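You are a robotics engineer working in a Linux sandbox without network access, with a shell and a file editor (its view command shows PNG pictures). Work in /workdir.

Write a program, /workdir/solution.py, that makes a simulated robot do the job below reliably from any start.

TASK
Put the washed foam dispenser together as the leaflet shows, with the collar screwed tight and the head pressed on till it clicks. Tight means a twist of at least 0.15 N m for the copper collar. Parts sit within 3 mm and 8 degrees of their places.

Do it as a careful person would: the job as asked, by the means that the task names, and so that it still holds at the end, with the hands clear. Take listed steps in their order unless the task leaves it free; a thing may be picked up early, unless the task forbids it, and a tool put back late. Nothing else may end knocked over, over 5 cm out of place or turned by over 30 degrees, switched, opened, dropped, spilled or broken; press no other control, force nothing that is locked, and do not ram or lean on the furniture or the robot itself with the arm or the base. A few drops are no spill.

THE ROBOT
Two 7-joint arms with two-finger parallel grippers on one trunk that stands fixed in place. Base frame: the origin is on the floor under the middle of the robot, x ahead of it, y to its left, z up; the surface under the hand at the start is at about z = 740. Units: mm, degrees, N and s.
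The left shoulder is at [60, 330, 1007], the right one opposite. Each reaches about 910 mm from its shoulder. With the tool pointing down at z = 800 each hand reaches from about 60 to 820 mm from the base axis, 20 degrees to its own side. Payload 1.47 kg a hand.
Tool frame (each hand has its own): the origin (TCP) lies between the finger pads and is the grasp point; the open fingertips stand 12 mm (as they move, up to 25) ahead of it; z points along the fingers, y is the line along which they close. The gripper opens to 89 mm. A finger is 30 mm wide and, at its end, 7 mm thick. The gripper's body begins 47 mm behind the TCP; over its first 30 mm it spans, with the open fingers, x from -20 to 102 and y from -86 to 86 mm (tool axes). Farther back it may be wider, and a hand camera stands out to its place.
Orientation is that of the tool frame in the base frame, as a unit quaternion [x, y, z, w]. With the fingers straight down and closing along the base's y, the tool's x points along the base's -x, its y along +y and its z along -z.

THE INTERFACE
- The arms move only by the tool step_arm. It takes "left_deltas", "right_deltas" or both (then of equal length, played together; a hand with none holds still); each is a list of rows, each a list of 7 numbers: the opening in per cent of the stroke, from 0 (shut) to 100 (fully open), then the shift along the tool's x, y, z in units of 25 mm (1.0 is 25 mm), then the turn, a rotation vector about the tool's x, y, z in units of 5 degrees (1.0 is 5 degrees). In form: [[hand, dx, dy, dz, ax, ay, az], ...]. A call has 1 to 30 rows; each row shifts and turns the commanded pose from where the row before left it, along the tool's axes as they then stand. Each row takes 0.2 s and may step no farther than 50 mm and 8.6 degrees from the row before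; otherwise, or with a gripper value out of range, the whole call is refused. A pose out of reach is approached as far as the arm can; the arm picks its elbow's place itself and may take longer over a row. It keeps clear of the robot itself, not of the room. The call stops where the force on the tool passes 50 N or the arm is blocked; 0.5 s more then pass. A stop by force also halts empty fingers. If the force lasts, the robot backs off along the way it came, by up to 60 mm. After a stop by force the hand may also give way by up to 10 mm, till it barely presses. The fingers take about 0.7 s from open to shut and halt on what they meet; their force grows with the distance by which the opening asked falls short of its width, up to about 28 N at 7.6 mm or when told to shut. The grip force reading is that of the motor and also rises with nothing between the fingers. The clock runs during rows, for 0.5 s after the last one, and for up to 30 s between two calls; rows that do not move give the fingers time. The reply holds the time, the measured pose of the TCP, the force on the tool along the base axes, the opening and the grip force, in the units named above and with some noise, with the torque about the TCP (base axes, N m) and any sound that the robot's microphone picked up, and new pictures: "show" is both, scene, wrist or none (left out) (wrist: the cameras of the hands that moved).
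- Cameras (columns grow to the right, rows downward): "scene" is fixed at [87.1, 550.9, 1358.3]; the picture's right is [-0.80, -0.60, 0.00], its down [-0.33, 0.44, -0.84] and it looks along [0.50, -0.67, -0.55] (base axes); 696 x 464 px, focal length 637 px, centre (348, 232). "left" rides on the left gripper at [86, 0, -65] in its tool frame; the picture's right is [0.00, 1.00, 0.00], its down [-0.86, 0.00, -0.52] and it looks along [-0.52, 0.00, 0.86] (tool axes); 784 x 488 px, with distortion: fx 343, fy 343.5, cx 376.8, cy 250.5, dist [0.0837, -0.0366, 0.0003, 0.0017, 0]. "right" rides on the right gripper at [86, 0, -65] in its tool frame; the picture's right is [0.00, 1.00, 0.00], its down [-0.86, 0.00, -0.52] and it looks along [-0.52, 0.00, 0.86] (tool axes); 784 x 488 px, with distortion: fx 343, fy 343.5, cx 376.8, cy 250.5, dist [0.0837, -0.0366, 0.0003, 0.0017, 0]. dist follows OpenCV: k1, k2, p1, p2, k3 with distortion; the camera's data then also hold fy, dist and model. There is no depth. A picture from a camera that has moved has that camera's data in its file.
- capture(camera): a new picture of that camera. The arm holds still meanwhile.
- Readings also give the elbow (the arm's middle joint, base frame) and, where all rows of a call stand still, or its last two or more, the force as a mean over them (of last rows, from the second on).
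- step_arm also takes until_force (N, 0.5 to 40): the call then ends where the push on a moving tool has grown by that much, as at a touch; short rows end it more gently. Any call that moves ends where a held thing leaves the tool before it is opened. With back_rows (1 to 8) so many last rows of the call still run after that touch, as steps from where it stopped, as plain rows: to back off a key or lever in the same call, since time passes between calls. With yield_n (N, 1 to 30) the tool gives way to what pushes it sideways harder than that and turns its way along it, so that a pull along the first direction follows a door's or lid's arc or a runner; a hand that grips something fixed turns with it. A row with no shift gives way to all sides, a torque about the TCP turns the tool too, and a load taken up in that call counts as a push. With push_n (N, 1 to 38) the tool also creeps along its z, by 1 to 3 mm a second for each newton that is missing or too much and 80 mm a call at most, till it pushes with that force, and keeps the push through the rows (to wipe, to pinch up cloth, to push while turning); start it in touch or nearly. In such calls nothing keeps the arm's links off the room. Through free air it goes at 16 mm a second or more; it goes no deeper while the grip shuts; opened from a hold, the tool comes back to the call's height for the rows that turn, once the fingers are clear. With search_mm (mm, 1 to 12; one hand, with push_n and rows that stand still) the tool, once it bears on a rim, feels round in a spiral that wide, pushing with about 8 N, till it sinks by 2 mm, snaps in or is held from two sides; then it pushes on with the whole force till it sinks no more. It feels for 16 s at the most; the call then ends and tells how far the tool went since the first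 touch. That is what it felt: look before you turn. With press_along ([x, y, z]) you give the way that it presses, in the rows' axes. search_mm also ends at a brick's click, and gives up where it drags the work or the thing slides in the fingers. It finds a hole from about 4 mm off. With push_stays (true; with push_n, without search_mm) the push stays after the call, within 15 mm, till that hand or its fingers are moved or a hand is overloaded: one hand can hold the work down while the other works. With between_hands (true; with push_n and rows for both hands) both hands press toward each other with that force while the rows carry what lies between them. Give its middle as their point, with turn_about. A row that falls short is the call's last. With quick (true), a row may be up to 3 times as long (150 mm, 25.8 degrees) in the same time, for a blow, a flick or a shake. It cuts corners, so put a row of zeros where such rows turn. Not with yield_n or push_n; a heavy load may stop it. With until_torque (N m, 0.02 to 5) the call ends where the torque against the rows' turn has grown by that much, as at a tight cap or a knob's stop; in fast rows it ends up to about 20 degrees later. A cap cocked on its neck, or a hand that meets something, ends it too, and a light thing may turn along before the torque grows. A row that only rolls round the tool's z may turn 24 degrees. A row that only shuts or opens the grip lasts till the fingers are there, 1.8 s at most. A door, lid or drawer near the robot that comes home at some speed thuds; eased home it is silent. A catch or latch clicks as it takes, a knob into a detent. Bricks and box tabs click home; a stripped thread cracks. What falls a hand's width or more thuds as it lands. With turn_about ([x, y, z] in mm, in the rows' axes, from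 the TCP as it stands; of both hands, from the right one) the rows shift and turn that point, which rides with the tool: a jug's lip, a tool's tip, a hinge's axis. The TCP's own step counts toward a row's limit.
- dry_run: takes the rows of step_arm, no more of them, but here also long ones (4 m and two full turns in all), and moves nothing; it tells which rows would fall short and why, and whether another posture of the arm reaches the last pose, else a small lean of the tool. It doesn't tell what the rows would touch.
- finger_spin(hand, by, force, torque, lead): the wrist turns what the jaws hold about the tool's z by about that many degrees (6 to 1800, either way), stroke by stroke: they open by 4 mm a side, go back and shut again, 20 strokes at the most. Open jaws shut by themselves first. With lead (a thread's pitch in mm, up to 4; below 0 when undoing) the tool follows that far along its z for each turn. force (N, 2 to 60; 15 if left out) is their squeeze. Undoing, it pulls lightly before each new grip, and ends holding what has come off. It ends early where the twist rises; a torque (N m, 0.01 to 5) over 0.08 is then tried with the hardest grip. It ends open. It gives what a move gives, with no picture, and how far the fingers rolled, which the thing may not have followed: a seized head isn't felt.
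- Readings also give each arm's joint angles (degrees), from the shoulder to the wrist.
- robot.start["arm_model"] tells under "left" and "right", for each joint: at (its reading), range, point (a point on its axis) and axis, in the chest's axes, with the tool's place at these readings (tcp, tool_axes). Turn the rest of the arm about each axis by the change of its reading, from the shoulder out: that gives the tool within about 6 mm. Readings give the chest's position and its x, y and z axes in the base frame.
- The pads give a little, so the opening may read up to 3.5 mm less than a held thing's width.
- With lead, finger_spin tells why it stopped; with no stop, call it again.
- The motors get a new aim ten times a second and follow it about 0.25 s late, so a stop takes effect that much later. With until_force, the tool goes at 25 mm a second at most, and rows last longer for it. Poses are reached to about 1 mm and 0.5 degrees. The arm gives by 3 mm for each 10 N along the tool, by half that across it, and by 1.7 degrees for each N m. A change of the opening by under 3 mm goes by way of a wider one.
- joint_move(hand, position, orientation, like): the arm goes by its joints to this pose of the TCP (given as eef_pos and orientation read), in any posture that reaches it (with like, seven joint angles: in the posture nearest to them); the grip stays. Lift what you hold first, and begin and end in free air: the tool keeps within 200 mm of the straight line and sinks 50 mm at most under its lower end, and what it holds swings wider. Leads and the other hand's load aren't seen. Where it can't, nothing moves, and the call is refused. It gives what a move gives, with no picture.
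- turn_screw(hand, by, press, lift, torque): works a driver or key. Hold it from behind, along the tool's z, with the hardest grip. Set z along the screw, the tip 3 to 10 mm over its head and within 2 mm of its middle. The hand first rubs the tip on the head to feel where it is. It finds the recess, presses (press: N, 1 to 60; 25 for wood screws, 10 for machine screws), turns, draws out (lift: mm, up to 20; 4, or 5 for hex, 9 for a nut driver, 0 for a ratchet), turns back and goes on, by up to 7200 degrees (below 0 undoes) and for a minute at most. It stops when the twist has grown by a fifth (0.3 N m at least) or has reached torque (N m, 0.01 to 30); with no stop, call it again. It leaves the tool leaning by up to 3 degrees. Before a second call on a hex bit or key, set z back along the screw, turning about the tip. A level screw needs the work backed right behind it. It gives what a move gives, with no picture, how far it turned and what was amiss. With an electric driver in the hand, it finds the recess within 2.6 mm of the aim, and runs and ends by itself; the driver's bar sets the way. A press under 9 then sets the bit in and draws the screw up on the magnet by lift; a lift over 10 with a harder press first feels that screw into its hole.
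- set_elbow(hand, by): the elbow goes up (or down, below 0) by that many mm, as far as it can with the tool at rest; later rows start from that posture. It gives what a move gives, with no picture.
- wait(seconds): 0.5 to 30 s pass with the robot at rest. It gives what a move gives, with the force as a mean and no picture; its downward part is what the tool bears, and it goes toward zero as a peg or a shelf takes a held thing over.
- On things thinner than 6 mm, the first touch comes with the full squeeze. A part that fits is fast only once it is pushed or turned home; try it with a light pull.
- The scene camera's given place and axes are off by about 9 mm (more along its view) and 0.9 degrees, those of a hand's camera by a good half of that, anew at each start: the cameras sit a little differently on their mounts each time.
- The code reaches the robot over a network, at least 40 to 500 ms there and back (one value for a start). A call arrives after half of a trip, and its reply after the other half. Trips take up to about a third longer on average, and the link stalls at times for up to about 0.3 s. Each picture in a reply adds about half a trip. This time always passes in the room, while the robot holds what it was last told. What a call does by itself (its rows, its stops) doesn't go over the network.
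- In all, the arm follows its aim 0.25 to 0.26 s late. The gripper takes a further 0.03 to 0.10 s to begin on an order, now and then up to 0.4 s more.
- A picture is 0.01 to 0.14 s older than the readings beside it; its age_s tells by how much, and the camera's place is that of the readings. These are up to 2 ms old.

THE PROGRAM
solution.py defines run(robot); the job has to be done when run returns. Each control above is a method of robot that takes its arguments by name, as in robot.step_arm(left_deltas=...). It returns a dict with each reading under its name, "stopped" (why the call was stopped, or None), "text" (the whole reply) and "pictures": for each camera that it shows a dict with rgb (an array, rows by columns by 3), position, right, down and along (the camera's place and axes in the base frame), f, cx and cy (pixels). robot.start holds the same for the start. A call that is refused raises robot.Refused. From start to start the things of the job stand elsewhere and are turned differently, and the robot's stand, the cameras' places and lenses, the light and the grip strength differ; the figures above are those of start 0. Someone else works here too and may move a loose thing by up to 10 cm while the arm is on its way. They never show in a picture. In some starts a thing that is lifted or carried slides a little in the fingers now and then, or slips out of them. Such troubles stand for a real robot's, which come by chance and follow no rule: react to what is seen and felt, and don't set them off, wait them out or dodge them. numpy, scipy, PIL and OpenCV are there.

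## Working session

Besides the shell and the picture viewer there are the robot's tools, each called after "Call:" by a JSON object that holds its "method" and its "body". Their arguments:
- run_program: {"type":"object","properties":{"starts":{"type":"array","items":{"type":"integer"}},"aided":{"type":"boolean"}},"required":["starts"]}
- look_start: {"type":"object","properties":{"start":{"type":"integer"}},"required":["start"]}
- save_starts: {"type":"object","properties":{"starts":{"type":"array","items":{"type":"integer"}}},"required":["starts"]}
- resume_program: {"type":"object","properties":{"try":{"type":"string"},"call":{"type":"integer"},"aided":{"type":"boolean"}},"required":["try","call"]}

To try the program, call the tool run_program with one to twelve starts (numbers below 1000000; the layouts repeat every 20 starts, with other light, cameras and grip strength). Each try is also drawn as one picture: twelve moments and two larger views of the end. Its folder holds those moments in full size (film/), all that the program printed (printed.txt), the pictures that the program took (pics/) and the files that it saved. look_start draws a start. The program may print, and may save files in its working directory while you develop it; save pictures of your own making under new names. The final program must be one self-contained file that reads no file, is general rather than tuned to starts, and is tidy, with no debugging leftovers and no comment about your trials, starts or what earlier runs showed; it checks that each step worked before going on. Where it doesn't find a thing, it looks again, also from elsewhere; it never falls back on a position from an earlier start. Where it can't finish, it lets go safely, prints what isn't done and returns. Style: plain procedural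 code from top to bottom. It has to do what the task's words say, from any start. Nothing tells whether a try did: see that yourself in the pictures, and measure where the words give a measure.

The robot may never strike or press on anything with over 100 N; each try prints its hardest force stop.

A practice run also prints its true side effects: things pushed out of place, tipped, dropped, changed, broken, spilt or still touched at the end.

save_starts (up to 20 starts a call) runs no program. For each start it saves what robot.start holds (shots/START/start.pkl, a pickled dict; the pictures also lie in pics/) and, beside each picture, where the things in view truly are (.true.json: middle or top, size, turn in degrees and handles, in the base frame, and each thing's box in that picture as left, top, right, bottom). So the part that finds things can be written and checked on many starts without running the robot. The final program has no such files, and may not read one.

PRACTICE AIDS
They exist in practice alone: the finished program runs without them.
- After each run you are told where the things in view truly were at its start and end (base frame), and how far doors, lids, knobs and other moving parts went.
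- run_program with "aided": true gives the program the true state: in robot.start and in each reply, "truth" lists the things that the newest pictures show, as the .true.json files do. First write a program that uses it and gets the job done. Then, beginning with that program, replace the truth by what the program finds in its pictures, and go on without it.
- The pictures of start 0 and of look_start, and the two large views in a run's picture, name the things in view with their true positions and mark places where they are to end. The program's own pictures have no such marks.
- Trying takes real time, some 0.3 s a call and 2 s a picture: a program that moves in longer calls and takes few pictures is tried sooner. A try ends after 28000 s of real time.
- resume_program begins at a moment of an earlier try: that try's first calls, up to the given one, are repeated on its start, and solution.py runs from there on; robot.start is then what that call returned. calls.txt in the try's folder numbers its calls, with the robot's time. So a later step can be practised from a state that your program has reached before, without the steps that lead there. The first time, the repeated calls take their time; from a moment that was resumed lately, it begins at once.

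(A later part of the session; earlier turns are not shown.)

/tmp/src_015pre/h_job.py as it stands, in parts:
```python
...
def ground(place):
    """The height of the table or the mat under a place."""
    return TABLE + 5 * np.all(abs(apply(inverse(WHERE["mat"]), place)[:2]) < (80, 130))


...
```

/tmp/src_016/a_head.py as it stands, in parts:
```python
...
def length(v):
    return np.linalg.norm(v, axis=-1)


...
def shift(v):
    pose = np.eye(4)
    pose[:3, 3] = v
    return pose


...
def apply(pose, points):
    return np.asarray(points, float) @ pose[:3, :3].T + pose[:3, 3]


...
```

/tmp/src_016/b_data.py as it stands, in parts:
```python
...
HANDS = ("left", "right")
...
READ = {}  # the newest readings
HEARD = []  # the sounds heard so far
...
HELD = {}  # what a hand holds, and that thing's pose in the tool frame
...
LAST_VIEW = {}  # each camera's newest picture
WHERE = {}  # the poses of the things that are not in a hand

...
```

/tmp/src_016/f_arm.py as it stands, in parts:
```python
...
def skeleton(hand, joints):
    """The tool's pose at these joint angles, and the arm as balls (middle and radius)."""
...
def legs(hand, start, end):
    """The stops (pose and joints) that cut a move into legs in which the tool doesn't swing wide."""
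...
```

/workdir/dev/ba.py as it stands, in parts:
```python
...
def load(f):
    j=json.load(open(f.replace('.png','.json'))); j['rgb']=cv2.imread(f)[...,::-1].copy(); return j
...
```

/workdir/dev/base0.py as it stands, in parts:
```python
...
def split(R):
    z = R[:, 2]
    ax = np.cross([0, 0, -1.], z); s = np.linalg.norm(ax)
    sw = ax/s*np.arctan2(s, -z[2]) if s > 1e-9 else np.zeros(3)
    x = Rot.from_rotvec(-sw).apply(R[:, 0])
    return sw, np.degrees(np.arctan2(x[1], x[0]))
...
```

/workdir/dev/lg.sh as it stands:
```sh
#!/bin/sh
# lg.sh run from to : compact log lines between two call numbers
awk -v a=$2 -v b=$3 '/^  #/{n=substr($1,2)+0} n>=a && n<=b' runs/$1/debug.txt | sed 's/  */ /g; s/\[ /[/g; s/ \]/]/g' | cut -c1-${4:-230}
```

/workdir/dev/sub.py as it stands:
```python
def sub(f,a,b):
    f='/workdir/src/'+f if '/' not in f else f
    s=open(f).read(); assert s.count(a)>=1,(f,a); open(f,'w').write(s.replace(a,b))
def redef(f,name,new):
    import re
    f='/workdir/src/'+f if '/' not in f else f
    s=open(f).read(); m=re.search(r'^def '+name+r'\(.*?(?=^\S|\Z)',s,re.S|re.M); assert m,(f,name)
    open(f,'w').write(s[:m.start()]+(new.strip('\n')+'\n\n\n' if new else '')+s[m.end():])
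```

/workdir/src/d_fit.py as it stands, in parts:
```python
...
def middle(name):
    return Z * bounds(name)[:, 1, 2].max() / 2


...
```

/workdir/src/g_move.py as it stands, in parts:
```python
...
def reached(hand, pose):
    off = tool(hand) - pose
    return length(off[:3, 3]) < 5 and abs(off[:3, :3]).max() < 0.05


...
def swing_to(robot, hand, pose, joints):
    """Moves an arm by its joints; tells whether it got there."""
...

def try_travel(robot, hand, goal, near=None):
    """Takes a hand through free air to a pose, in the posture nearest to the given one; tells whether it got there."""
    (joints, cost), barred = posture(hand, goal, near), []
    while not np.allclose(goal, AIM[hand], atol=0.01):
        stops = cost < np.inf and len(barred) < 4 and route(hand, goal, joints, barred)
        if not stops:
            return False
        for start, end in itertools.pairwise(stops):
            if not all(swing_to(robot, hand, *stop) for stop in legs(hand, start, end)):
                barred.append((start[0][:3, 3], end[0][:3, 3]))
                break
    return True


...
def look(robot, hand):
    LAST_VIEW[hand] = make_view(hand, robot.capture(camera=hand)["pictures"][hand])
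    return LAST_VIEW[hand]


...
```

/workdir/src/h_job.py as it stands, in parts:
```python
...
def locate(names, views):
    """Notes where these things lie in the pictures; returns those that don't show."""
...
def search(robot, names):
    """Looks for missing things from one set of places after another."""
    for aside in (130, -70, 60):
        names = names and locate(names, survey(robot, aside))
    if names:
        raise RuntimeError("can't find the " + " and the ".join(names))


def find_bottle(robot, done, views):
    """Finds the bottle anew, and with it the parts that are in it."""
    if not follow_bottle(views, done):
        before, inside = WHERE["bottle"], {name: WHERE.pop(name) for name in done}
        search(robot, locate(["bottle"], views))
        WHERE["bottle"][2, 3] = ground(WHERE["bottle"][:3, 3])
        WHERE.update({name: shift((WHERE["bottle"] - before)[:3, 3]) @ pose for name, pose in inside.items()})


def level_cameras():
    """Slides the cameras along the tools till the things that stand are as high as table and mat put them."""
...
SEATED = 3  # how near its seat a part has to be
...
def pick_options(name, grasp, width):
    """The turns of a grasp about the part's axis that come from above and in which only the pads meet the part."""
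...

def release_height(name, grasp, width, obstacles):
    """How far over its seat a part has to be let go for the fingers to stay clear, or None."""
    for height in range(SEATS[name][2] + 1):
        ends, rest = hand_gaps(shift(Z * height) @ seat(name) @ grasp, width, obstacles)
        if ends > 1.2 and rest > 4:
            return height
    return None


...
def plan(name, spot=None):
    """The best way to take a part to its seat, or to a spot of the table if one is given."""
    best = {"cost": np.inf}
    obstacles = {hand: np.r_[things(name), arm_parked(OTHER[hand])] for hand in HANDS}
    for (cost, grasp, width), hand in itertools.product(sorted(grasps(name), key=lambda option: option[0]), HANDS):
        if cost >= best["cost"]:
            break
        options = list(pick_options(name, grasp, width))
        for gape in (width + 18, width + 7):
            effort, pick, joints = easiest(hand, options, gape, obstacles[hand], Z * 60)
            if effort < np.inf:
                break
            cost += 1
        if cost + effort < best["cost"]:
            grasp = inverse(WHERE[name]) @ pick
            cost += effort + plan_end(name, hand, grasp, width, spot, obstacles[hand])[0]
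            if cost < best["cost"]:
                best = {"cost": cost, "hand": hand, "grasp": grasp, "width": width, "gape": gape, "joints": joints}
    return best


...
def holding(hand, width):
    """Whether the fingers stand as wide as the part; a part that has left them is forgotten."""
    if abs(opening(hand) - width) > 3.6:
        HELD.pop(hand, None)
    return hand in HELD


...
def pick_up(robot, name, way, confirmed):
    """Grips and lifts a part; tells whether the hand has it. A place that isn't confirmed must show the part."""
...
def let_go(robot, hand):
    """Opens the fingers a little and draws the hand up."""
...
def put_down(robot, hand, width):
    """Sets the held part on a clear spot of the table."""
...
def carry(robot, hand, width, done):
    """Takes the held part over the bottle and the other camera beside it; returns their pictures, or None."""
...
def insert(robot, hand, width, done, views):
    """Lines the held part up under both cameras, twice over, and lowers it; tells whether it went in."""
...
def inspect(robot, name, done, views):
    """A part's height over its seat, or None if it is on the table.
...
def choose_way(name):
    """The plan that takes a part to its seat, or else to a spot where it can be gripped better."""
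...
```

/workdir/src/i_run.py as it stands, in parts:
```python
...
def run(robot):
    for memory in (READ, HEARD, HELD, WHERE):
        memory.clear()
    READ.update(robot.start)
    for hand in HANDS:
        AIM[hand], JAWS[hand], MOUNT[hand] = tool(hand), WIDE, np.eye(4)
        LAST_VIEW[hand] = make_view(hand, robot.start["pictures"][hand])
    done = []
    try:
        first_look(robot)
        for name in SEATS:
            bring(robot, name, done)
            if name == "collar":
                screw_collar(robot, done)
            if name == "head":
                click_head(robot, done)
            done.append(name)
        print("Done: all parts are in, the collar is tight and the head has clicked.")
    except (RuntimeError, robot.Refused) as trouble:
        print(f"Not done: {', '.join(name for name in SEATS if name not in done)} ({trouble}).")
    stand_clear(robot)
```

```bash
cd /workdir && export OMP_NUM_THREADS=1 OPENBLAS_NUM_THREADS=1; python3 - <<'E'
exec(open('/workdir/dev/sub.py').read())
redef('f_arm.py','legs','''
def swings_wide(hand, start, end):
    """Whether the tool leaves the straight line by much between two stops (pose and joints)."""
    line = np.linspace(start[0][:3, 3], end[0][:3, 3])
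    places = np.array([skeleton(hand, joints)[0][:3, 3] for joints in np.linspace(start[1], end[1], 12)])
    return cdist(places, line).min(1).max() > 150 or places[:, 2].min() < line[:, 2].min() - 30
''')
sub('g_move.py','''def try_travel(''','''def swing_between(robot, hand, start, end, refusals=2):
    """Moves an arm between two stops, in halves where it would swing wide or is refused; tells whether it got there."""
    if not swings_wide(hand, start, end):
        if swing_to(robot, hand, *end):
            return True
        refusals -= 1
    halfway = (start[1] + end[1]) / 2
    stops = (start, (skeleton(hand, halfway)[0], halfway), end)
    return (refusals >= 0 and reached(hand, start[0])
            and all(swing_between(robot, hand, *half, refusals) for half in itertools.pairwise(stops)))


def try_travel(''')
sub('g_move.py','if not all(swing_to(robot, hand, *stop) for stop in legs(hand, start, end)):','if not swing_between(robot, hand, start, end):')
sub('b_data.py','''WHERE = {}''','''TRIED = []  # the tool poses in which parts were to be picked up
WHERE = {}''')
sub('i_run.py','(READ, HEARD, HELD, WHERE)','(READ, HEARD, HELD, TRIED, WHERE)')
sub('h_job.py','''        options = list(pick_options(name, grasp, width))
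''','''        options = [(effort + 2 * times_tried(pose), pose) for effort, pose in pick_options(name, grasp, width)]
''')
sub('h_job.py','''def release_height(''','''def times_tried(pose):
    return sum(length((pose - old)[:3, 3]) < 30 and abs(pose - old)[:3, :3].max() < 0.45 for old in TRIED)


def release_height(''')
redef('h_job.py','bring','''
def transfer(robot, name, way, confirmed, done):
    """Takes a part to its seat once; returns the pictures after letting go there, if it got so far."""
    hand, width = way["hand"], way["width"]
    TRIED.append(WHERE[name] @ way["grasp"])
    with contextlib.suppress(NoWay):
        if pick_up(robot, name, way, confirmed) and way["direct"]:
            views = carry(robot, hand, width, done)
            if views and insert(robot, hand, width, done, views):
                let_go(robot, hand)
                return [look(robot, side) for side in HANDS]
    if holding(hand, width):
        put_down(robot, hand, width)
    return None


def bring(robot, name, done):
    """Gets a part into its seat, starting over wherever it is moved, dropped or caught."""
    confirmed = False
    for _ in range(8):
        way, place = choose_way(name), apply(WHERE[name], middle(name))
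        height = inspect(robot, name, done, way and transfer(robot, name, way, confirmed, done))
        if height is not None and height < SEATED:
            return
        confirmed = length(apply(WHERE[name], middle(name)) - place) < 3
    raise RuntimeError(f"the {name} can't be gripped or won't go in")
''')
sub('h_job.py','contextlib.suppress(NoWay)','contextlib.suppress(RuntimeError)')
E
grep -n "RuntimeError" src/*.py | cut -c1-140; dev/lg.sh runs/016_start50 70 78 220
```

```text
src/g_move.py:86:        raise RuntimeError(f"the {hand} arm has no clear way")
src/g_move.py:125:    raise RuntimeError(f"the {hand} camera can't get a view of the {name}")
src/h_job.py:38:        raise RuntimeError("can't find the " + " and the ".join(names))
src/h_job.py:245:    raise RuntimeError(f"there is no place to put the {name} down")
src/h_job.py:413:    with contextlib.suppress(RuntimeError):
src/h_job.py:433:    raise RuntimeError(f"the {name} can't be gripped or won't go in")
src/i_run.py:37:        raise RuntimeError("there is no room to hold the bottle and turn the collar")
src/i_run.py:76:    raise RuntimeError("can't get hold of the bottle")
src/i_run.py:121:    raise RuntimeError("the collar won't screw down tight")
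src/i_run.py:132:        raise RuntimeError("there is no room to press the head")
src/i_run.py:156:    raise RuntimeError("the head won't click on")
src/i_run.py:162:        with contextlib.suppress(RuntimeError, robot.Refused):
src/i_run.py:165:        with contextlib.suppress(RuntimeError, robot.Refused):
src/i_run.py:189:    except (RuntimeError, robot.Refused) as trouble:awk: fatal: cannot open file `runs/runs/016_start50/debug.txt' for reading: No such file or directory
```

```bash
cd /workdir && export OMP_NUM_THREADS=1 OPENBLAS_NUM_THREADS=1; python3 - <<'E'
exec(open('/workdir/dev/sub.py').read())
sub('h_job.py','''        search(robot, locate(["bottle"], views))
        WHERE["bottle"][2, 3] = ground(WHERE["bottle"][:3, 3])
        WHERE.update({name: shift((WHERE["bottle"] - before)[:3, 3]) @ pose for name, pose in inside.items()})
''','''        try:
            search(robot, locate(["bottle"], views))
        finally:
            WHERE["bottle"][2, 3] = ground(WHERE["bottle"][:3, 3])
            WHERE.update({name: shift((WHERE["bottle"] - before)[:3, 3]) @ pose for name, pose in inside.items()})
''')
E
dev/lg.sh 016_start50 70 78 220; timeout 300 python3 dev/mock.py 40 > /tmp/m1.txt & python3 dev/mock.py 11 3; wait; cat /tmp/m1.txt; dev/build.sh; cp -r src /tmp/src_019
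```

```text
 #70 t183 park<pick_up r [239.5 -520.5 1059.6] F [0.4 -1. 0.1] T -0.01 0.02 w 89.0 
 #71 t186 pick_up<bring l [415.5 117.5 848.3] F [-1.1 0.4 0.4] T 0.0 0.0 w 57.7 
 #72 pic l 
SLID (spring) -> (<[416.3 117. 745.1] z[0. -0. 57.3]> 0.45) 
 #73 t188 set_jaws<pick_up l [415.5 117.6 847.9] F [0.1 0.6 0.7] T 0.01 0.04 w 30.8 
 #74 t191 pick_up<bring l [415.6 118.1 793.8] F [0.4 1.1 -0.5] T 0.0 0.07 w 30.8 
 #75 t193 set_jaws<pick_up l [415.5 118.2 793.8] F [0.5 0.8 0.6] T -0.01 -0.01 w 12.1 | spring(415,118,763,0)
 #76 t195 lift<pick_up l [416.5 117.3 853.7] F [0.1 -0.6 0.7] T -0.02 0.0 w 0.0 stopped in row 8 (left hand): the held thing left the tool | spring(415,117,763,0)
PICK_UP (spring False) -> False 
 #77 t197 survey<inspect l [449.5 29.7 1040.2] F [0.3 0.3 -0.5] T 0.01 -0.02 w 0.0 
 #78 t199 set_jaws<survey l [449.7 29.9 1039.9] F [0. 0.4 -0.6] T -0.02 0.0 w 88.6 
11 ba3r-45 ro1l-20 sp1l0 pi0r-20 sc1r-20 co0r-20 [l 3.8] he0l0 ok jm 74 t 36 near5:stroke/<genexpr>
3 ba3r-45 ro1l-20 sp1r0 pi0r0 sc1r-20 co0l0 [l 3.7] he0r-20 ok jm 72 t 43 near5:stroke/<genexpr>
40 ba3r-45 ro0l0 sp1r0 pi0l0 sc6r90 co9l145 noroute:park/pick_up/pick_up co5l-35 [l 3.8] he12r145 he6r-90 noroute:park/press_head/click_head ok jm 117 t 95 near5:stroke/<genexpr>
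1681 solution.py
```

Call:
{"method": "run_program", "body": {"starts": [60,61,62,63,64,65,66,67,69,71], "aided": true}}

```text
start 60: the program ran to its end; ended at 1044 s after 505 calls; force stops 0; side effects: none; picture: runs/019_start60/film.png
truly, at the start (base frame, mm): stoneware dispenser middle [564.0, 68.0, 802.0], turned 21.0 degrees; pump barrel middle [514.0, -147.0, 764.0], turned 90.0 degrees; valve rod middle [434.0, -73.0, 778.0], turned -90.0 degrees; pump spring middle [415.0, 54.0, 758.0], turned -1.0 degrees; pump piston middle [446.0, -107.0, 768.0], turned -2.0 degrees; foam screen middle [404.0, 109.0, 751.0], turned -174.0 degrees; copper collar middle [372.0, -204.0, 759.0], turned 50.0 degrees; foamer head middle [599.0, -224.0, 757.0], turned 54.0 degrees; small silicone mat middle [469.0, -178.0, 753.0], turned -90.0 degrees
truly, at the end (base frame, mm): stoneware dispenser middle [563.0, 70.0, 802.0], turned 20.0 degrees; pump piston middle [563.0, 69.0, 881.0], turned 125.0 degrees; foam screen middle [563.0, 69.0, 902.0], turned -96.0 degrees; copper collar middle [563.0, 70.0, 867.0], turned -121.0 degrees; foamer head middle [206.0, 30.0, 58.0], turned -17.0 degrees
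  #505 t1044 swing_between<park r [ 239.3 -519.9 1059.9] F [ 0.  -1.1  0.7] T 0.01 -0.01 w 88.9
END 1044.0 cpu 208 MB 422

start 61: the program ran to its end; ended at 688 s after 311 calls; force stops 0; side effects: none; picture: runs/019_start61/film.png
truly, at the start (base frame, mm): stoneware dispenser middle [442.0, 207.0, 802.0], turned 70.0 degrees; pump barrel middle [473.0, 13.0, 764.0], turned 90.0 degrees; valve rod middle [393.0, 87.0, 778.0], turned -90.0 degrees; pump spring middle [503.0, 274.0, 758.0], turned -11.0 degrees; pump piston middle [577.0, 0.0, 763.0], turned 29.0 degrees; foam screen middle [353.0, -67.0, 756.0], turned 23.0 degrees; copper collar middle [588.0, -103.0, 756.0], turned 31.0 degrees; foamer head middle [394.0, -210.0, 757.0], turned -34.0 degrees; foam dispenser leaflet middle [704.0, 265.0, 873.0], turned -102.0 degrees; small silicone mat middle [428.0, -18.0, 753.0], turned -90.0 degrees
truly, at the end (base frame, mm): stoneware dispenser middle [441.0, 206.0, 802.0], turned 69.0 degrees; pump piston middle [441.0, 207.0, 881.0], turned -91.0 degrees; copper collar middle [441.0, 206.0, 867.0], turned -138.0 degrees; foamer head middle [430.0, 204.0, 911.0], turned 15.0 degrees
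  #311 t688 swing_between<park l [ 239.9  519.6 1059.6] F [-0.1 -0.1 -0.7] T -0.01 -0.03 w 88.8
END 688.4 cpu 115 MB 331

start 62: the program ran to its end; ended at 770 s after 306 calls; force stops 0; side effects: none; picture: runs/019_start62/film.png
truly, at the start (base frame, mm): stoneware dispenser middle [466.0, 134.0, 802.0], turned -154.0 degrees; pump barrel middle [442.0, -41.0, 764.0], turned 90.0 degrees; valve rod middle [363.0, 34.0, 778.0], turned -91.0 degrees; pump spring middle [402.0, -1.0, 763.0], turned -172.0 degrees; pump piston middle [348.0, 203.0, 763.0], turned 23.0 degrees; foam screen middle [501.0, -77.0, 751.0], turned -106.0 degrees; copper collar middle [301.0, 108.0, 756.0], turned -101.0 degrees; foamer head middle [272.0, -15.0, 757.0], turned -69.0 degrees; small silicone mat middle [397.0, -72.0, 753.0], turned -91.0 degrees; foam dispenser leaflet middle [668.0, 72.0, 873.0], turned -104.0 degrees
truly, at the end (base frame, mm): stoneware dispenser middle [467.0, 131.0, 802.0], turned -152.0 degrees; pump piston middle [467.0, 130.0, 881.0], turned 86.0 degrees; copper collar middle [467.0, 131.0, 867.0], turned -142.0 degrees; foamer head middle [457.0, 136.0, 911.0], turned -30.0 degrees
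  #306 t769 swing_between<park l [ 240.   520.1 1060.5] F [-0.3  0.7 -0.2] T 0.03 0.0 w 89.0
END 769.4 cpu 120 MB 333

start 63: the program ran to its end; ended at 634 s after 305 calls; force stops 0; side effects: none; picture: runs/019_start63/film.png
truly, at the start (base frame, mm): stoneware dispenser middle [493.0, 93.0, 802.0], turned 126.0 degrees; pump barrel middle [435.0, -89.0, 764.0], turned 90.0 degrees; valve rod middle [355.0, -15.0, 778.0], turned -90.0 degrees; pump spring middle [365.0, 204.0, 758.0], turned -7.0 degrees; pump piston middle [349.0, 157.0, 763.0], turned -62.0 degrees; foam screen middle [353.0, -329.0, 751.0], turned 151.0 degrees; copper collar middle [307.0, -151.0, 761.0], turned 180.0 degrees; foamer head middle [457.0, -308.0, 757.0], turned 24.0 degrees; small silicone mat middle [390.0, -120.0, 753.0], turned -90.0 degrees; foam dispenser leaflet middle [664.0, 93.0, 873.0], turned -92.0 degrees
truly, at the end (base frame, mm): stoneware dispenser middle [497.0, 96.0, 802.0], turned 125.0 degrees; pump piston middle [498.0, 95.0, 881.0], turned -79.0 degrees; copper collar middle [497.0, 96.0, 867.0], turned -106.0 degrees; foamer head middle [509.0, 93.0, 912.0], turned 166.0 degrees
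  #305 t634 swing_between<swing_between r [ 239.8 -520.2 1060.1] F [0.9 0.  1. ] T -0.02 0.01 w 88.9
END 634.0 cpu 105 MB 330

start 64: the program ran to its end; ended at 825 s after 377 calls; force stops 0; side effects: none; picture: runs/019_start64/film.png
truly, at the start (base frame, mm): stoneware dispenser middle [576.0, 154.0, 802.0], turned 80.0 degrees; pump barrel middle [545.0, -87.0, 764.0], turned 91.0 degrees; valve rod middle [464.0, -14.0, 778.0], turned -89.0 degrees; pump spring middle [635.0, -63.0, 758.0], turned -45.0 degrees; pump piston middle [379.0, -121.0, 763.0], turned 157.0 degrees; foam screen middle [388.0, 15.0, 751.0], turned 105.0 degrees; copper collar middle [361.0, -214.0, 756.0], turned -15.0 degrees; foamer head middle [456.0, -304.0, 757.0], turned 41.0 degrees; foam dispenser leaflet middle [757.0, 89.0, 873.0], turned -90.0 degrees; small silicone mat middle [501.0, -119.0, 753.0], turned -89.0 degrees
truly, at the end (base frame, mm): stoneware dispenser middle [576.0, 153.0, 802.0], turned 80.0 degrees; pump piston middle [576.0, 154.0, 881.0], turned 36.0 degrees; copper collar middle [576.0, 153.0, 867.0], turned -142.0 degrees; foamer head middle [579.0, 165.0, 911.0], turned -105.0 degrees
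  #376 t825 swing_between<park l [ 239.5  520.5 1060.2] F [-0.2  0.5  0.4] T 0.01 0.02 w 88.9
END 824.9 cpu 175 MB 332

start 65: the program ran to its end; ended at 697 s after 305 calls; force stops 0; side effects: none; picture: runs/019_start65/film.png
truly, at the start (base frame, mm): stoneware dispenser middle [485.0, 259.0, 802.0], turned 164.0 degrees; pump barrel middle [419.0, 13.0, 764.0], turned 92.0 degrees; valve rod middle [337.0, 85.0, 778.0], turned -88.0 degrees; pump spring middle [493.0, 98.0, 758.0], turned -83.0 degrees; pump piston middle [520.0, -118.0, 763.0], turned -105.0 degrees; foam screen middle [435.0, 124.0, 745.0], turned 13.0 degrees; copper collar middle [406.0, -170.0, 759.0], turned 104.0 degrees; foamer head middle [347.0, 191.0, 757.0], turned 166.0 degrees; small silicone mat middle [375.0, -19.0, 753.0], turned -88.0 degrees; foam dispenser leaflet middle [669.0, 248.0, 873.0], turned -91.0 degrees
truly, at the end (base frame, mm): stoneware dispenser middle [486.0, 260.0, 802.0], turned 163.0 degrees; pump piston middle [486.0, 260.0, 881.0], turned 38.0 degrees; copper collar middle [486.0, 260.0, 867.0], turned -22.0 degrees; foamer head middle [497.0, 258.0, 912.0], turned 165.0 degrees
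  #305 t697 swing_between<park l [ 239.9  519.7 1060.6] F [-0.4  0.8 -0.4] T -0.01 0.01 w 88.6
END 696.7 cpu 107 MB 431

start 66: the program ran to its end; ended at 578 s after 278 calls; force stops 0; side effects: none; picture: runs/019_start66/film.png
truly, at the start (base frame, mm): stoneware dispenser middle [414.0, 168.0, 802.0], turned -83.0 degrees; pump barrel middle [493.0, -43.0, 764.0], turned 97.0 degrees; valve rod middle [405.0, 21.0, 778.0], turned -83.0 degrees; pump spring middle [537.0, 161.0, 758.0], turned 63.0 degrees; pump piston middle [533.0, 46.0, 766.0], turned 96.0 degrees; foam screen middle [612.0, -174.0, 751.0], turned 47.0 degrees; copper collar middle [484.0, -165.0, 761.0], turned -95.0 degrees; foamer head middle [375.0, 91.0, 757.0], turned -177.0 degrees; small silicone mat middle [452.0, -79.0, 753.0], turned -83.0 degrees; foam dispenser leaflet middle [749.0, 165.0, 873.0], turned -103.0 degrees
truly, at the end (base frame, mm): stoneware dispenser middle [414.0, 169.0, 802.0], turned -84.0 degrees; pump piston middle [414.0, 169.0, 881.0], turned -10.0 degrees; copper collar middle [414.0, 169.0, 867.0], turned 5.0 degrees; foamer head middle [422.0, 177.0, 912.0], turned -134.0 degrees
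  #278 t578 swing_between<swing_between r [ 239.5 -518.7 1060. ] F [-0.4  0.9 -0.2] T -0.01 -0.03 w 88.6
END 577.6 cpu 104 MB 332

start 67: the program ran to its end; ended at 592 s after 289 calls; force stops 0; side effects: none; picture: runs/019_start67/film.png
truly, at the start (base frame, mm): stoneware dispenser middle [518.0, 192.0, 802.0], turned -44.0 degrees; pump barrel middle [548.0, 8.0, 764.0], turned 91.0 degrees; valve rod middle [467.0, 81.0, 778.0], turned -89.0 degrees; pump spring middle [464.0, 267.0, 758.0], turned 163.0 degrees; pump piston middle [624.0, 136.0, 763.0], turned -165.0 degrees; foam screen middle [610.0, -86.0, 751.0], turned 9.0 degrees; copper collar middle [519.0, -166.0, 760.0], turned 159.0 degrees; foamer head middle [390.0, 208.0, 757.0], turned 57.0 degrees; small silicone mat middle [503.0, -24.0, 753.0], turned -89.0 degrees
truly, at the end (base frame, mm): stoneware dispenser middle [518.0, 189.0, 802.0], turned -45.0 degrees; pump piston middle [518.0, 188.0, 881.0], turned -94.0 degrees; copper collar middle [518.0, 189.0, 867.0], turned 34.0 degrees; foamer head middle [528.0, 183.0, 912.0], turned 149.0 degrees
  #289 t592 swing_between<park l [ 239.8  520.1 1059.4] F [-0.1  0.  -0.3] T 0.0 -0.01 w 88.8
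END 591.8 cpu 104 MB 332

start 69: the program ran to its end; ended at 718 s after 314 calls; force stops 0; side effects: none; picture: runs/019_start69/film.png
truly, at the start (base frame, mm): stoneware dispenser middle [508.0, 378.0, 802.0], turned -30.0 degrees; pump barrel middle [535.0, 61.0, 764.0], turned 90.0 degrees; valve rod middle [455.0, 135.0, 778.0], turned -90.0 degrees; pump spring middle [411.0, 88.0, 763.0], turned -56.0 degrees; pump piston middle [601.0, 42.0, 763.0], turned 64.0 degrees; foam screen middle [538.0, -179.0, 751.0], turned 90.0 degrees; copper collar middle [395.0, 142.0, 760.0], turned 3.0 degrees; foamer head middle [381.0, 11.0, 752.0], turned 51.0 degrees; small silicone mat middle [490.0, 30.0, 753.0], turned -90.0 degrees; foam dispenser leaflet middle [747.0, 129.0, 873.0], turned -86.0 degrees
truly, at the end (base frame, mm): stoneware dispenser middle [509.0, 378.0, 802.0], turned -30.0 degrees; pump piston middle [508.0, 378.0, 881.0], turned 159.0 degrees; copper collar middle [509.0, 378.0, 867.0], turned -1.0 degrees; foamer head middle [497.0, 380.0, 911.0], turned -11.0 degrees
  #314 t718 swing_between<park l [ 239.8  519.9 1059.5] F [ 0.6  0.5 -0.5] T -0.05 0.02 w 88.6
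END 718.0 cpu 115 MB 335

start 71: the program ran to its end; ended at 609 s after 277 calls; force stops 0; side effects: none; picture: runs/019_start71/film.png
truly, at the start (base frame, mm): stoneware dispenser middle [561.0, 162.0, 802.0], turned 129.0 degrees; pump barrel middle [535.0, -39.0, 764.0], turned 91.0 degrees; valve rod middle [455.0, 35.0, 778.0], turned -90.0 degrees; pump spring middle [374.0, -187.0, 758.0], turned 145.0 degrees; pump piston middle [454.0, -267.0, 763.0], turned -178.0 degrees; foam screen middle [488.0, 208.0, 751.0], turned 97.0 degrees; copper collar middle [573.0, -279.0, 756.0], turned -147.0 degrees; foamer head middle [345.0, -97.0, 757.0], turned -91.0 degrees; small silicone mat middle [490.0, -70.0, 753.0], turned -90.0 degrees; foam dispenser leaflet middle [736.0, 52.0, 873.0], turned -89.0 degrees
truly, at the end (base frame, mm): stoneware dispenser middle [560.0, 161.0, 802.0], turned 128.0 degrees; pump piston middle [560.0, 161.0, 881.0], turned 61.0 degrees; copper collar middle [560.0, 161.0, 867.0], turned 87.0 degrees; foamer head middle [563.0, 150.0, 912.0], turned 105.0 degrees
  #277 t608 swing_between<park l [ 239.7  520.6 1059.6] F [-0.2  0.2 -0.2] T 0.01 0.01 w 88.8
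END 608.5 cpu 101 MB 334
```

```bash
cd /workdir; cat > dev/ends.py <<'E'
import pickle,sys
for d in sys.argv[1:]:
    T=pickle.load(open(d+'/log.pkl','rb'))[-1][2]['T']; b=T['bottle']
    print(d.split('start')[1],*['%s(%d,%d,%d,t%d)'%(n[:2],T[n][0]-b[0],T[n][1]-b[1],T[n][2],T[n][3]) for n in ('barrel','rod','spring','piston','screen','collar','head')])
E
python3 dev/story.py runs/019* | cut -c1-420; python3 dev/ends.py runs/019*
```

```text
60 |ba =None#40 =0.61 |ro =0.76 |sp =0 |pi =-0.4 |sc =-2.2 |co =-0.6 11t t! T! T! =-7.9 |he-MISS#345 |he down#375 |he thud =None#423 thud =None#448 Not done: head (can't find the head).
61 |ba =0.71 |ro =1.15 |sp =0 |pi =-0.3 |sc =0.01 |co =0.61 11t t! T! T! =-8.7 |he-MISS#257 |he =1.29 snap DONE
62 |ba =0.73 |ro =0.86 |sp =0 |pi =0.18 |sc s =1.91 |co-MISS#148 |co s =-1.0 11t t! T! T! =-8.9 |he =2.34 snap DONE
63 |ba =0.18 |ro =0.45 |sp =0 |pi =-1.1 |sc =-1.1 |co =0.14 11t t! T! T! =-8.2 |he SLIP#248 thud |he =1.79 snap DONE
64 |ba =0.26 |ro thud SLIP#51 |ro down#83 |ro REF =3.88 |ro-MISS#140 =0.24 |sp =0 |pi =-1.9 |sc =-0.0 |co =-0.7 11t t! T! T! =-8.8 |he =2.33 snap DONE
65 |ba =0.16 |ro =0.47 |sp =0 |pi =-0.9 |sc =0.04 |co =-0.2 11t t! T! T! =-8.8 |he =1.83 snap DONE
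66 |ba =0.18 |ro =0.09 |sp =0 |pi =-0.6 |sc =0.11 |co =0.41 11t t! T! T! =-9.2 |he =2.44 snap DONE
67 |ba =0.52 |ro =0.19 |sp =0 |pi =-1.5 |sc =-0.0 |co =0.36 11t t! T! T! =-9.4 |he =1.61 snap DONE
69 |ba s =0.22 |ro =0.44 |sp =0 |pi =-1.1 |sc =0.08 |co =0.32 11t t! T! T! =-9.2 |he-MISS#253 |he =1.42 nopre#299 =2.54 snap DONE
71 |ba =0.43 |ro =0.62 |sp =0 |pi =-0.5 |sc =0.39 |co =0.14 11t t! T! T! =-8.5 |he =1.80 snap DONE
60 ba(0,-1,814,t0) ro(0,-1,845,t0) sp(0,-1,840,t0) pi(0,-1,881,t0) sc(0,-1,902,t5) co(0,0,867,t0) he(-357,-40,58,t79)
61 ba(0,1,814,t0) ro(0,1,845,t0) sp(0,1,840,t0) pi(0,1,881,t0) sc(0,1,902,t4) co(0,0,867,t0) he(-11,-2,911,t1)
62 ba(1,-1,814,t0) ro(0,-1,845,t0) sp(0,-1,840,t0) pi(0,-1,881,t0) sc(0,-1,902,t3) co(0,0,867,t0) he(-10,5,911,t1)
63 ba(0,-1,814,t0) ro(0,0,845,t0) sp(-3,-3,840,t0) pi(1,-1,881,t0) sc(1,-1,902,t2) co(0,0,867,t0) he(12,-3,912,t2)
64 ba(0,1,814,t0) ro(0,1,845,t0) sp(-1,1,840,t0) pi(0,1,881,t0) sc(0,1,902,t4) co(0,0,867,t0) he(3,12,911,t0)
65 ba(1,1,814,t0) ro(1,0,845,t0) sp(0,0,840,t0) pi(0,0,881,t0) sc(1,0,902,t4) co(0,0,867,t0) he(11,-2,912,t0)
66 ba(-1,0,814,t0) ro(0,0,845,t0) sp(-1,0,840,t0) pi(0,0,881,t0) sc(0,0,902,t4) co(0,0,867,t0) he(8,8,912,t1)
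67 ba(0,-1,814,t0) ro(0,0,845,t0) sp(0,0,840,t0) pi(0,-1,881,t0) sc(0,-1,902,t4) co(0,0,867,t0) he(10,-6,912,t0)
69 ba(-1,-1,814,t0) ro(-1,0,845,t0) sp(-1,-1,840,t0) pi(-1,0,881,t0) sc(-1,0,902,t1) co(0,0,867,t0) he(-12,2,911,t3)
71 ba(0,0,814,t0) ro(0,0,845,t0) sp(0,0,840,t0) pi(0,0,881,t0) sc(0,0,902,t4) co(0,0,867,t0) he(3,-11,912,t1)
```

```bash
cd /workdir && dev/lg.sh 019_start60 340 449 260 | sed 's/ T [-0-9.]* [-0-9.]*//; s/ F \[[^]]*\]//; s/swing_between/sb/g' | grep -vE "survey|<park|pic [lr] *$" | cut -c1-230
```

```text
SLID (head) -> (<[605.3 -215.1 738.9] z[-0. 0. 57.3]> 0.56) 
 #341 t705 set_jaws<pick_up r [604.7 -214.5 838.7] w 48.9 
 #342 t709 pick_up<transfer r [605.7 -215.4 782.8] w 48.9 | head(617,-147,757,180,60)
 #343 t710 set_jaws<pick_up r [605.8 -215.3 782.9] w 0.0 
 #344 t711 set_jaws<pick_up r [605.8 -215.3 782.9] w 48.1 
 #345 t714 lift<pick_up r [604.8 -215.4 844.6] w 48.1 
PICK_UP (head False) -> False 
FOLLOW_BOTTLE () -> True 
FIND (head <[605.1 -214.9 738.9] z[-0. 0. 57.3]>) -> (<[621.4 -137.7 773.9] z[1. 0.9 -57.3]> 0.50) 
PLAN (head None) -> {cost:inf} 
PLAN (head [420. 60. 0.]) -> {cost:13.71 hand:right grasp:<[18.2 -2.9 -1.6] z[-32.5 5.1 46.9]> width:21.80 gape:39.80} 
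 #365 t770 sb<pick_up r [615.4 -155.4 829.9] w 88.4 
SLID (head) -> (<[622. -137.9 773.9] z[1. 0.9 -57.3]> 0.51) 
 #367 t772 set_jaws<pick_up r [614.9 -155. 830.] w 39.5 
 #368 t775 pick_up<transfer r [615.6 -155.5 775.2] w 39.5 
 #369 t776 set_jaws<pick_up r [615.6 -155.5 775.4] w 22.7 | head(617,-147,757,179,60)
 #370 t779 lift<pick_up r [615.2 -155.3 835.4] w 22.7 | head(617,-147,817,179,60)
PICK_UP (head False) -> True 
 #371 t784 sb<put_down r [494.6 -155.3 925.6] w 22.7 | head(496,-147,907,180,60)
 #372 t785 sb<sb r [385.4 -31.3 881.3] w 22.7 | head(380,-39,863,136,114)
 #373 t787 sb<sb r [398.2 40.9 963.5] w 22.7 | head(406,23,959,78,-21)
 #374 t788 sb<put_down r [409.3 79.2 814.] w 22.7 | head(417,61,809,78,-21)
 #375 t794 put_down<transfer r [408.6 79.3 769.9] w 22.7 stopped in row 24 (right hand): FORCE | head(417,61,765,78,-21)
 #376 t795 set_jaws<let_go r [409.4 78.4 769.9] w 33.3 | head(413,59,765,79,0)
 #377 t797 lift<let_go r [409.2 79. 815.5] w 33.3 | head(374,47,752,79,17)
 #378 t798 set_jaws<let_go r [409.2 79. 815.4] w 58.0 
 #380 t802 sb<sb r [436.5 -357.6 1040.2] w 58.0 
 #381 t805 sb<sb r [240.4 -519.6 1060.3] w 58.0 
FOLLOW_BOTTLE () -> True 
FIND (head <[411.7 74.5 752.1] z[28.1 -48.7 10.9]>) -> (<[379.7 66.2 750.8] z[13.7 -54.5 11.3]> 0.65) 
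PLAN (head None) -> {cost:4.72 hand:left grasp:<[-5.5 -19.7 4.3] z[12.6 45.2 -32.9]> width:21.80 gape:39.80} 
 #401 t845 sb<pick_up l [405.3 172.6 866.7] w 88.7 
 #402 t847 sb<pick_up l [380.1 66.9 827.1] w 88.7 
SLID (head) -> (<[379.1 67.9 750.8] z[13.7 -54.5 11.3]> 0.53) 
 #404 t850 set_jaws<pick_up l [380.1 66.7 827.2] w 40.1 
 #405 t853 pick_up<transfer l [379.6 66.2 770.8] w 40.1 
 #406 t854 set_jaws<pick_up l [379.6 66.2 770.8] w 23.0 | head(374,46,752,80,18)
 #407 t856 lift<pick_up l [380. 67.8 831.] w 23.0 | head(374,48,813,80,18)
PICK_UP (head False) -> True 
 #408 t862 sb<carry l [437.3 49.4 1029.4] w 23.0 | head(453,67,1043,2,177)
 #409 t863 sb<carry l [557. 50.4 938.7] w 23.0 | head(573,68,952,2,177)
 #411 t868 sb<look_at r [648.7 -116.4 1151.8] w 88.9 | head(573,67,953,2,177)
 #412 t870 sb<look_at r [639.9 -48.2 1091.6] w 88.9 | head(573,68,953,2,177)
FOLLOW_BOTTLE () -> True 
MEASURE_HELD (left) -> None <[9.1 0.1 16.3] z[46.9 0. -32.9]> at <[562.2 67.7 937.4] z[-0. -0. 57.3]>
 #414 t872 insert<transfer l [557.7 52. 923.4] w 23.0 | head(574,70,937,2,177)
 #416 pic r head(573,70,937,2,177)
FOLLOW_BOTTLE () -> True 
MEASURE_HELD (left) -> None <[9.7 0.2 16.2] z[46.9 0. -32.9]> at <[563.1 69.7 921.6] z[-0. 0. 57.3]>
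 #417 t874 insert<transfer l [557.7 51.9 923.3] w 23.0 | head(574,70,937,2,177)
 #418 t878 lift<lower l [558.3 52.4 904.] w 23.0 | spring(563,69,840,1) piston(563,70,881,1) screen(563,70,902,4) head(574,70,918,2,177)
LOWER (left 21.80) -> True 
INSERT (left 21.80) -> True 
 #419 t879 set_jaws<let_go l [558.3 52.4 904.] w 32.7 | spring(563,69,840,0) piston(563,69,881,0) screen(563,69,902,4) head(574,69,918,1,177)
 #420 t881 lift<let_go l [557.3 51.5 946.8] w 32.7 | screen(563,69,902,5) head(576,72,939,21,-171)
 #421 t882 set_jaws<let_go l [557.4 51.5 946.8] w 57.9 heard: thud | head(200,71,598,22,-53)
 #422 pic l head(170,63,434,119,-133)
 #423 pic r head(136,46,164,159,162)
FOLLOW_BOTTLE () -> True 
ON_BOTTLE (head) -> None 
FOLLOW_BOTTLE () -> True 
FIND (head None) -> (<[285.5 155.3 750.2] z[-9.6 56. 7.4]> 0.16) 
 #445 t929 sb<look_at l [576.1 151. 1018.8] w 88.5 
 #447 t935 sb<look_at r [616.9 -27.9 984.8] w 88.9 
FOLLOW_BOTTLE () -> True 
ON_BOTTLE (head) -> None 
```

```bash
cd /workdir && f() { dev/lg.sh $1 $2 $3 260 | sed 's/ T [-0-9.]* [-0-9.]*//; s/ F \[[^]]*\]//; s/swing_between/sb/g' | grep -vE "survey|<park|pic [lr] *$|sb<sb|sb<look|FOLLOW_BOTTLE \(\) -> True" | cut -c1-200; }; f 019_start69 247 312; echo; f 019_start60 36 62 | grep -v FIND; echo;  f 019_start64 49 170 | grep -vE "FIND \((sp|pi|sc|co|he)|set_jaws"
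```

```text
 #247 t576 sb<pick_up r [385.1 20.7 836.2] w 88.8 
SLID (head) -> (<[402.1 8.2 751.] z[-45.8 32.8 10.3]> 0.63) 
 #249 t579 set_jaws<pick_up r [385.1 20.8 836.2] w 48.9 
 #250 t582 pick_up<transfer r [385.4 20.3 781.3] w 48.9 
 #251 t584 set_jaws<pick_up r [385.4 20.5 781.7] w 23.4 | head(376,14,754,92,59)
 #252 t585 set_jaws<pick_up r [385.3 20.2 781.5] w 48.6 | head(375,12,753,90,58)
 #253 t588 lift<pick_up r [386.5 20.7 842.4] w 48.6 
PICK_UP (head False) -> False 
FIND (head <[401.8 8.5 751.] z[-45.8 32.8 10.3]>) -> (<[395.8 11.4 753.4] z[-48.1 30.3 7.]> 0.62) 
PLAN (head None) -> {cost:6.74 hand:right grasp:<[-8.8 24.7 25.5] z[15.8 -44.2 -32.9]> width:30.50 gape:48.50} 
 #274 t630 sb<pick_up r [376.7 23.1 837.] w 88.3 
SLID (head) -> (<[395.7 12.1 753.4] z[-48.1 30.3 7.]> 0.57) 
 #276 t632 set_jaws<pick_up r [376.7 23.5 837.8] w 48.3 
 #277 t635 pick_up<transfer r [377.4 23.6 782.9] w 48.3 
 #278 t637 set_jaws<pick_up r [377.4 23.7 782.2] w 31.8 | head(374,13,753,90,55)
 #279 t639 lift<pick_up r [376.8 23.7 843.3] w 31.8 | head(373,13,814,90,55)
PICK_UP (head False) -> True 
 #280 t643 sb<carry r [516.8 278. 1011.7] w 31.8 | head(504,305,1005,7,-11)
 #281 t644 sb<carry r [510.1 351.6 959.7] w 31.2 | head(497,379,953,7,-7)
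 #282 pic r head(498,379,955,7,-7)
MEASURE_HELD (right) -> None <[3.9 -0.8 33.2] z[-46.9 0. -32.9]> at <[509.3 376.4 938.3] z[-0. 0. 57.3]>
 #285 t652 insert<transfer r [509.7 350.9 944.] w 31.2 | head(496,378,938,7,-7)
MEASURE_HELD (right) -> None <[5.2 -0.5 32.3] z[-46.9 0. -32.9]> at <[508.6 375. 920.5] z[-0. 0. 57.3]>
 #288 t654 insert<transfer r [509.9 353.1 944.7] w 31.2 | head(497,380,938,7,-7)
 #289 t658 lift<lower r [511.1 353.2 924.9] w 31.2 | screen(509,378,902,4) head(498,381,919,7,-7)
LOWER (right 30.50) -> True 
INSERT (right 30.50) -> True 
 #290 t659 set_jaws<let_go r [509.8 353.5 922.7] w 41.3 | spring(508,378,840,0) piston(508,378,881,0) screen(508,378,902,3) head(497,381,919,7,-7)
 #291 t661 lift<let_go r [510.6 352.7 968.1] w 41.3 | spring(508,378,840,1) piston(508,378,881,1) screen(508,378,902,4) head(498,382,919,9,-11)
 #292 t663 set_jaws<let_go r [510.6 352.7 968.1] w 58.7 
ON_BOTTLE (head) -> 1.42 
 #297 t672 sb<press_head l [539.2 454.5 1049.8] w 88.8 
 #298 t675 sb<press_head l [508.2 376.3 1004.4] w 88.8 
SLID (head) -> (<[509.5 381.9 899.5] z[0. 0. 57.3]> 0.64) 
PRESS_HEAD (False) -> False 
 #304 t689 set_jaws<look_at r [475.4 192.1 1079.2] w 88.9 
ON_BOTTLE (head) -> 2.54 
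 #308 t701 sb<press_head l [508.7 377.1 1006.4] w 88.8 
 #309 t703 set_jaws<press_head l [508.7 377.1 1006.5] w 0.0 
 #310 t705 press_head<click_head l [507.7 376.5 966.] w 0.0 
 #311 t709 press_head<click_head l [509.8 375.7 954.1] w 0.0 heard: snap stopped in row 15 (left hand): FORCE | bottle(509,379,803,1,-31) barrel(509,379,814,1) rod(510,379,845,1) spring(510,379,840,1)
 #312 t712 press_head<click_head l [508.9 376.6 1004.5] w 0.0 | bottle(509,378,802,0,-30) barrel(508,377,814,0) rod(508,378,845,0) spring(508,377,840,0) piston(508,378,881,0) screen(508,378,902,1) col
PRESS_HEAD (True) -> True 
Done: all parts are in, the collar is tight and the head has clicked.

 #36 t98 set_jaws<let_go r [548.8 82.1 883.6] w 49.3 | bottle(564,68,802,0,21) barrel(564,68,814,0)
 #37 t100 lift<let_go r [549. 82.1 929.8] w 49.1 
 #38 t101 set_jaws<let_go r [549. 82.1 929.8] w 58.1 
ON_BOTTLE (barrel) -> None 

 #49 t124 lift<pick_up l [464.4 -15.3 883.1] w 7.8 | rod(464,-15,838,0)
PICK_UP (rod False) -> True 
 #50 t131 sb<carry l [456.4 153.2 1062.8] w 0.1 heard: thud | rod(461,195,748,92,-8)
 #51 t132 sb<carry l [459.2 152.7 1058.6] w 0.1 stopped (left hand): the held thing left the tool | rod(461,195,745,92,-8)
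FIND (rod None) -> (<[457.9 161.5 747.8] z[6.1 56.8 -4.1]> 0.58) 
PLAN (rod None) -> {cost:inf} 
PLAN (rod [440. 80. 0.]) -> {cost:14.18 hand:left grasp:<[-26.3 0.1 58.6] z[46.9 -0.1 -32.9]> width:8 gape:26} 
 #74 t184 sb<pick_up l [464.6 221. 824.8] w 88.7 
SLID (rod) -> (<[457.3 160.9 747.8] z[6.1 56.8 -4.1]> 0.83) 
 #77 t189 pick_up<transfer l [462.4 222.6 770.1] w 25.3 
 #79 t192 lift<pick_up l [464.2 221.9 829.5] w 8.0 | rod(462,194,805,92,-7)
PICK_UP (rod False) -> True 
 #80 t196 sb<put_down l [439.8 254.3 979.6] w 8.0 | rod(437,226,955,92,-7)
 #81 t202 sb<put_down l [496.6 244.1 925.5] w 8.0 | rod(504,270,898,86,167)
 #82 t204 sb<put_down l [434.1 55.4 816.5] w 8.0 | rod(441,81,789,86,167)
 #83 t209 put_down<transfer l [434. 56.4 769.7] w 8.0 stopped in row 25 (left hand): FORCE | rod(441,82,745,92,164)
 #85 t213 lift<let_go l [432.2 55. 814.8] w 18.1 
FIND (rod <[448.5 111.9 745.4] z[-14.8 -55.3 -2.]>) -> (<[449.5 113.6 746.1] z[-14.6 -55.4 -1.5]> 0.62) 
PLAN (rod None) -> {cost:8.42 hand:left grasp:<[-22.8 0.1 68.] z[57.3 -0.1 -0.]> width:8 gape:26} 
 #106 t265 sb<pick_up l [382.8 167.5 861.8] w 88.8 
 #107 t266 sb<pick_up l [431.5 46.8 821.9] w 88.8 
SLID (rod) -> (<[448.6 113.3 746.1] z[-14.6 -55.4 -1.5]> 0.49) 
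 #110 t271 pick_up<transfer l [432.7 47.5 766.8] w 25.8 
 #112 t275 lift<pick_up l [431.1 47.9 826.7] w 8.0 | rod(440,83,805,92,164)
PICK_UP (rod False) -> True 
 #113 t279 sb<carry l [416.5 85.1 977.1] w 8.0 | rod(426,120,955,89,166)
REFUSED joint_move [570.6 131.3 1033.] it found no way there; nothing moved
 #116 t285 sb<carry l [570.4 130.4 963.5] w 8.0 | rod(577,153,928,2)
 #117 pic l rod(577,154,928,2)
MEASURE_HELD (left) -> None <[-67.5 1.4 24.2] z[57.3 0. -0.]> at <[578.3 154.3 895.5] z[-0. 0. 57.3]>
 #121 t293 insert<transfer l [569. 131.4 948.7] w 8.0 | rod(575,154,913,2)
MEASURE_HELD (left) -> None <[-68. 0.3 24.7] z[57.3 0. -0.]> at <[576.1 154.4 880.5] z[-0. 0. 57.3]>
 #124 t295 insert<transfer l [569.6 130. 948.8] w 8.0 | rod(576,153,913,2)
 #125 t302 lift<lower l [570. 129.9 889.8] w 8.0 | rod(576,153,854,2)
LOWER (left 8) -> True 
INSERT (left 8) -> True 
 #127 t305 lift<let_go l [570.3 129.5 934.4] w 17.8 
ON_BOTTLE (rod) -> 3.88 
PLAN (rod None) -> {cost:4.75 hand:left grasp:<[-2.5 -1.4 78.3] z[17. 9.8 -53.8]> width:8 gape:15} 
 #133 t327 sb<pick_up l [544. 160.8 1085.2] w 58.1 
 #134 t331 sb<pick_up l [578.5 151.1 1019.4] w 58.1 
 #135 t332 sb<pick_up l [578.1 150.3 949.7] w 58.1 
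SLID (rod) -> (<[578. 149.4 815.9] z[0. 0. 57.3]> 0.82) 
 #138 t337 pick_up<transfer l [579. 148.9 901.6] w 14.8 stopped in row 3 (left hand): FORCE | rod(577,153,845,0)
 #139 t338 lift<pick_up l [578.9 148.8 902.8] w 14.8 
 #140 t340 lift<pick_up l [578.3 150.6 982.] w 14.8 
PICK_UP (rod False) -> False 
FIND (rod <[577.7 151.4 815.9] z[0. 0. 57.3]>) -> (<[596. 153. 740.] z[0. 0. 57.3]> 0.00) 
ON_BOTTLE (rod) -> 0.24 
PLAN (spring None) -> {cost:1.83 hand:left grasp:<[-8.3 -2. 46.4] z[19.1 4.6 -53.8]> width:12.40 gape:30.40} 
 #165 t403 sb<pick_up l [605.1 -32. 991.2] w 88.7 
 #166 t404 sb<pick_up l [627. -65.7 841.2] w 88.7 
SLID (spring) -> (<[634.9 -63.6 739.8] z[-0. -0. 57.3]> 0.61) 
 #169 t409 pick_up<transfer l [626.5 -65.9 786.5] w 30.4 
```

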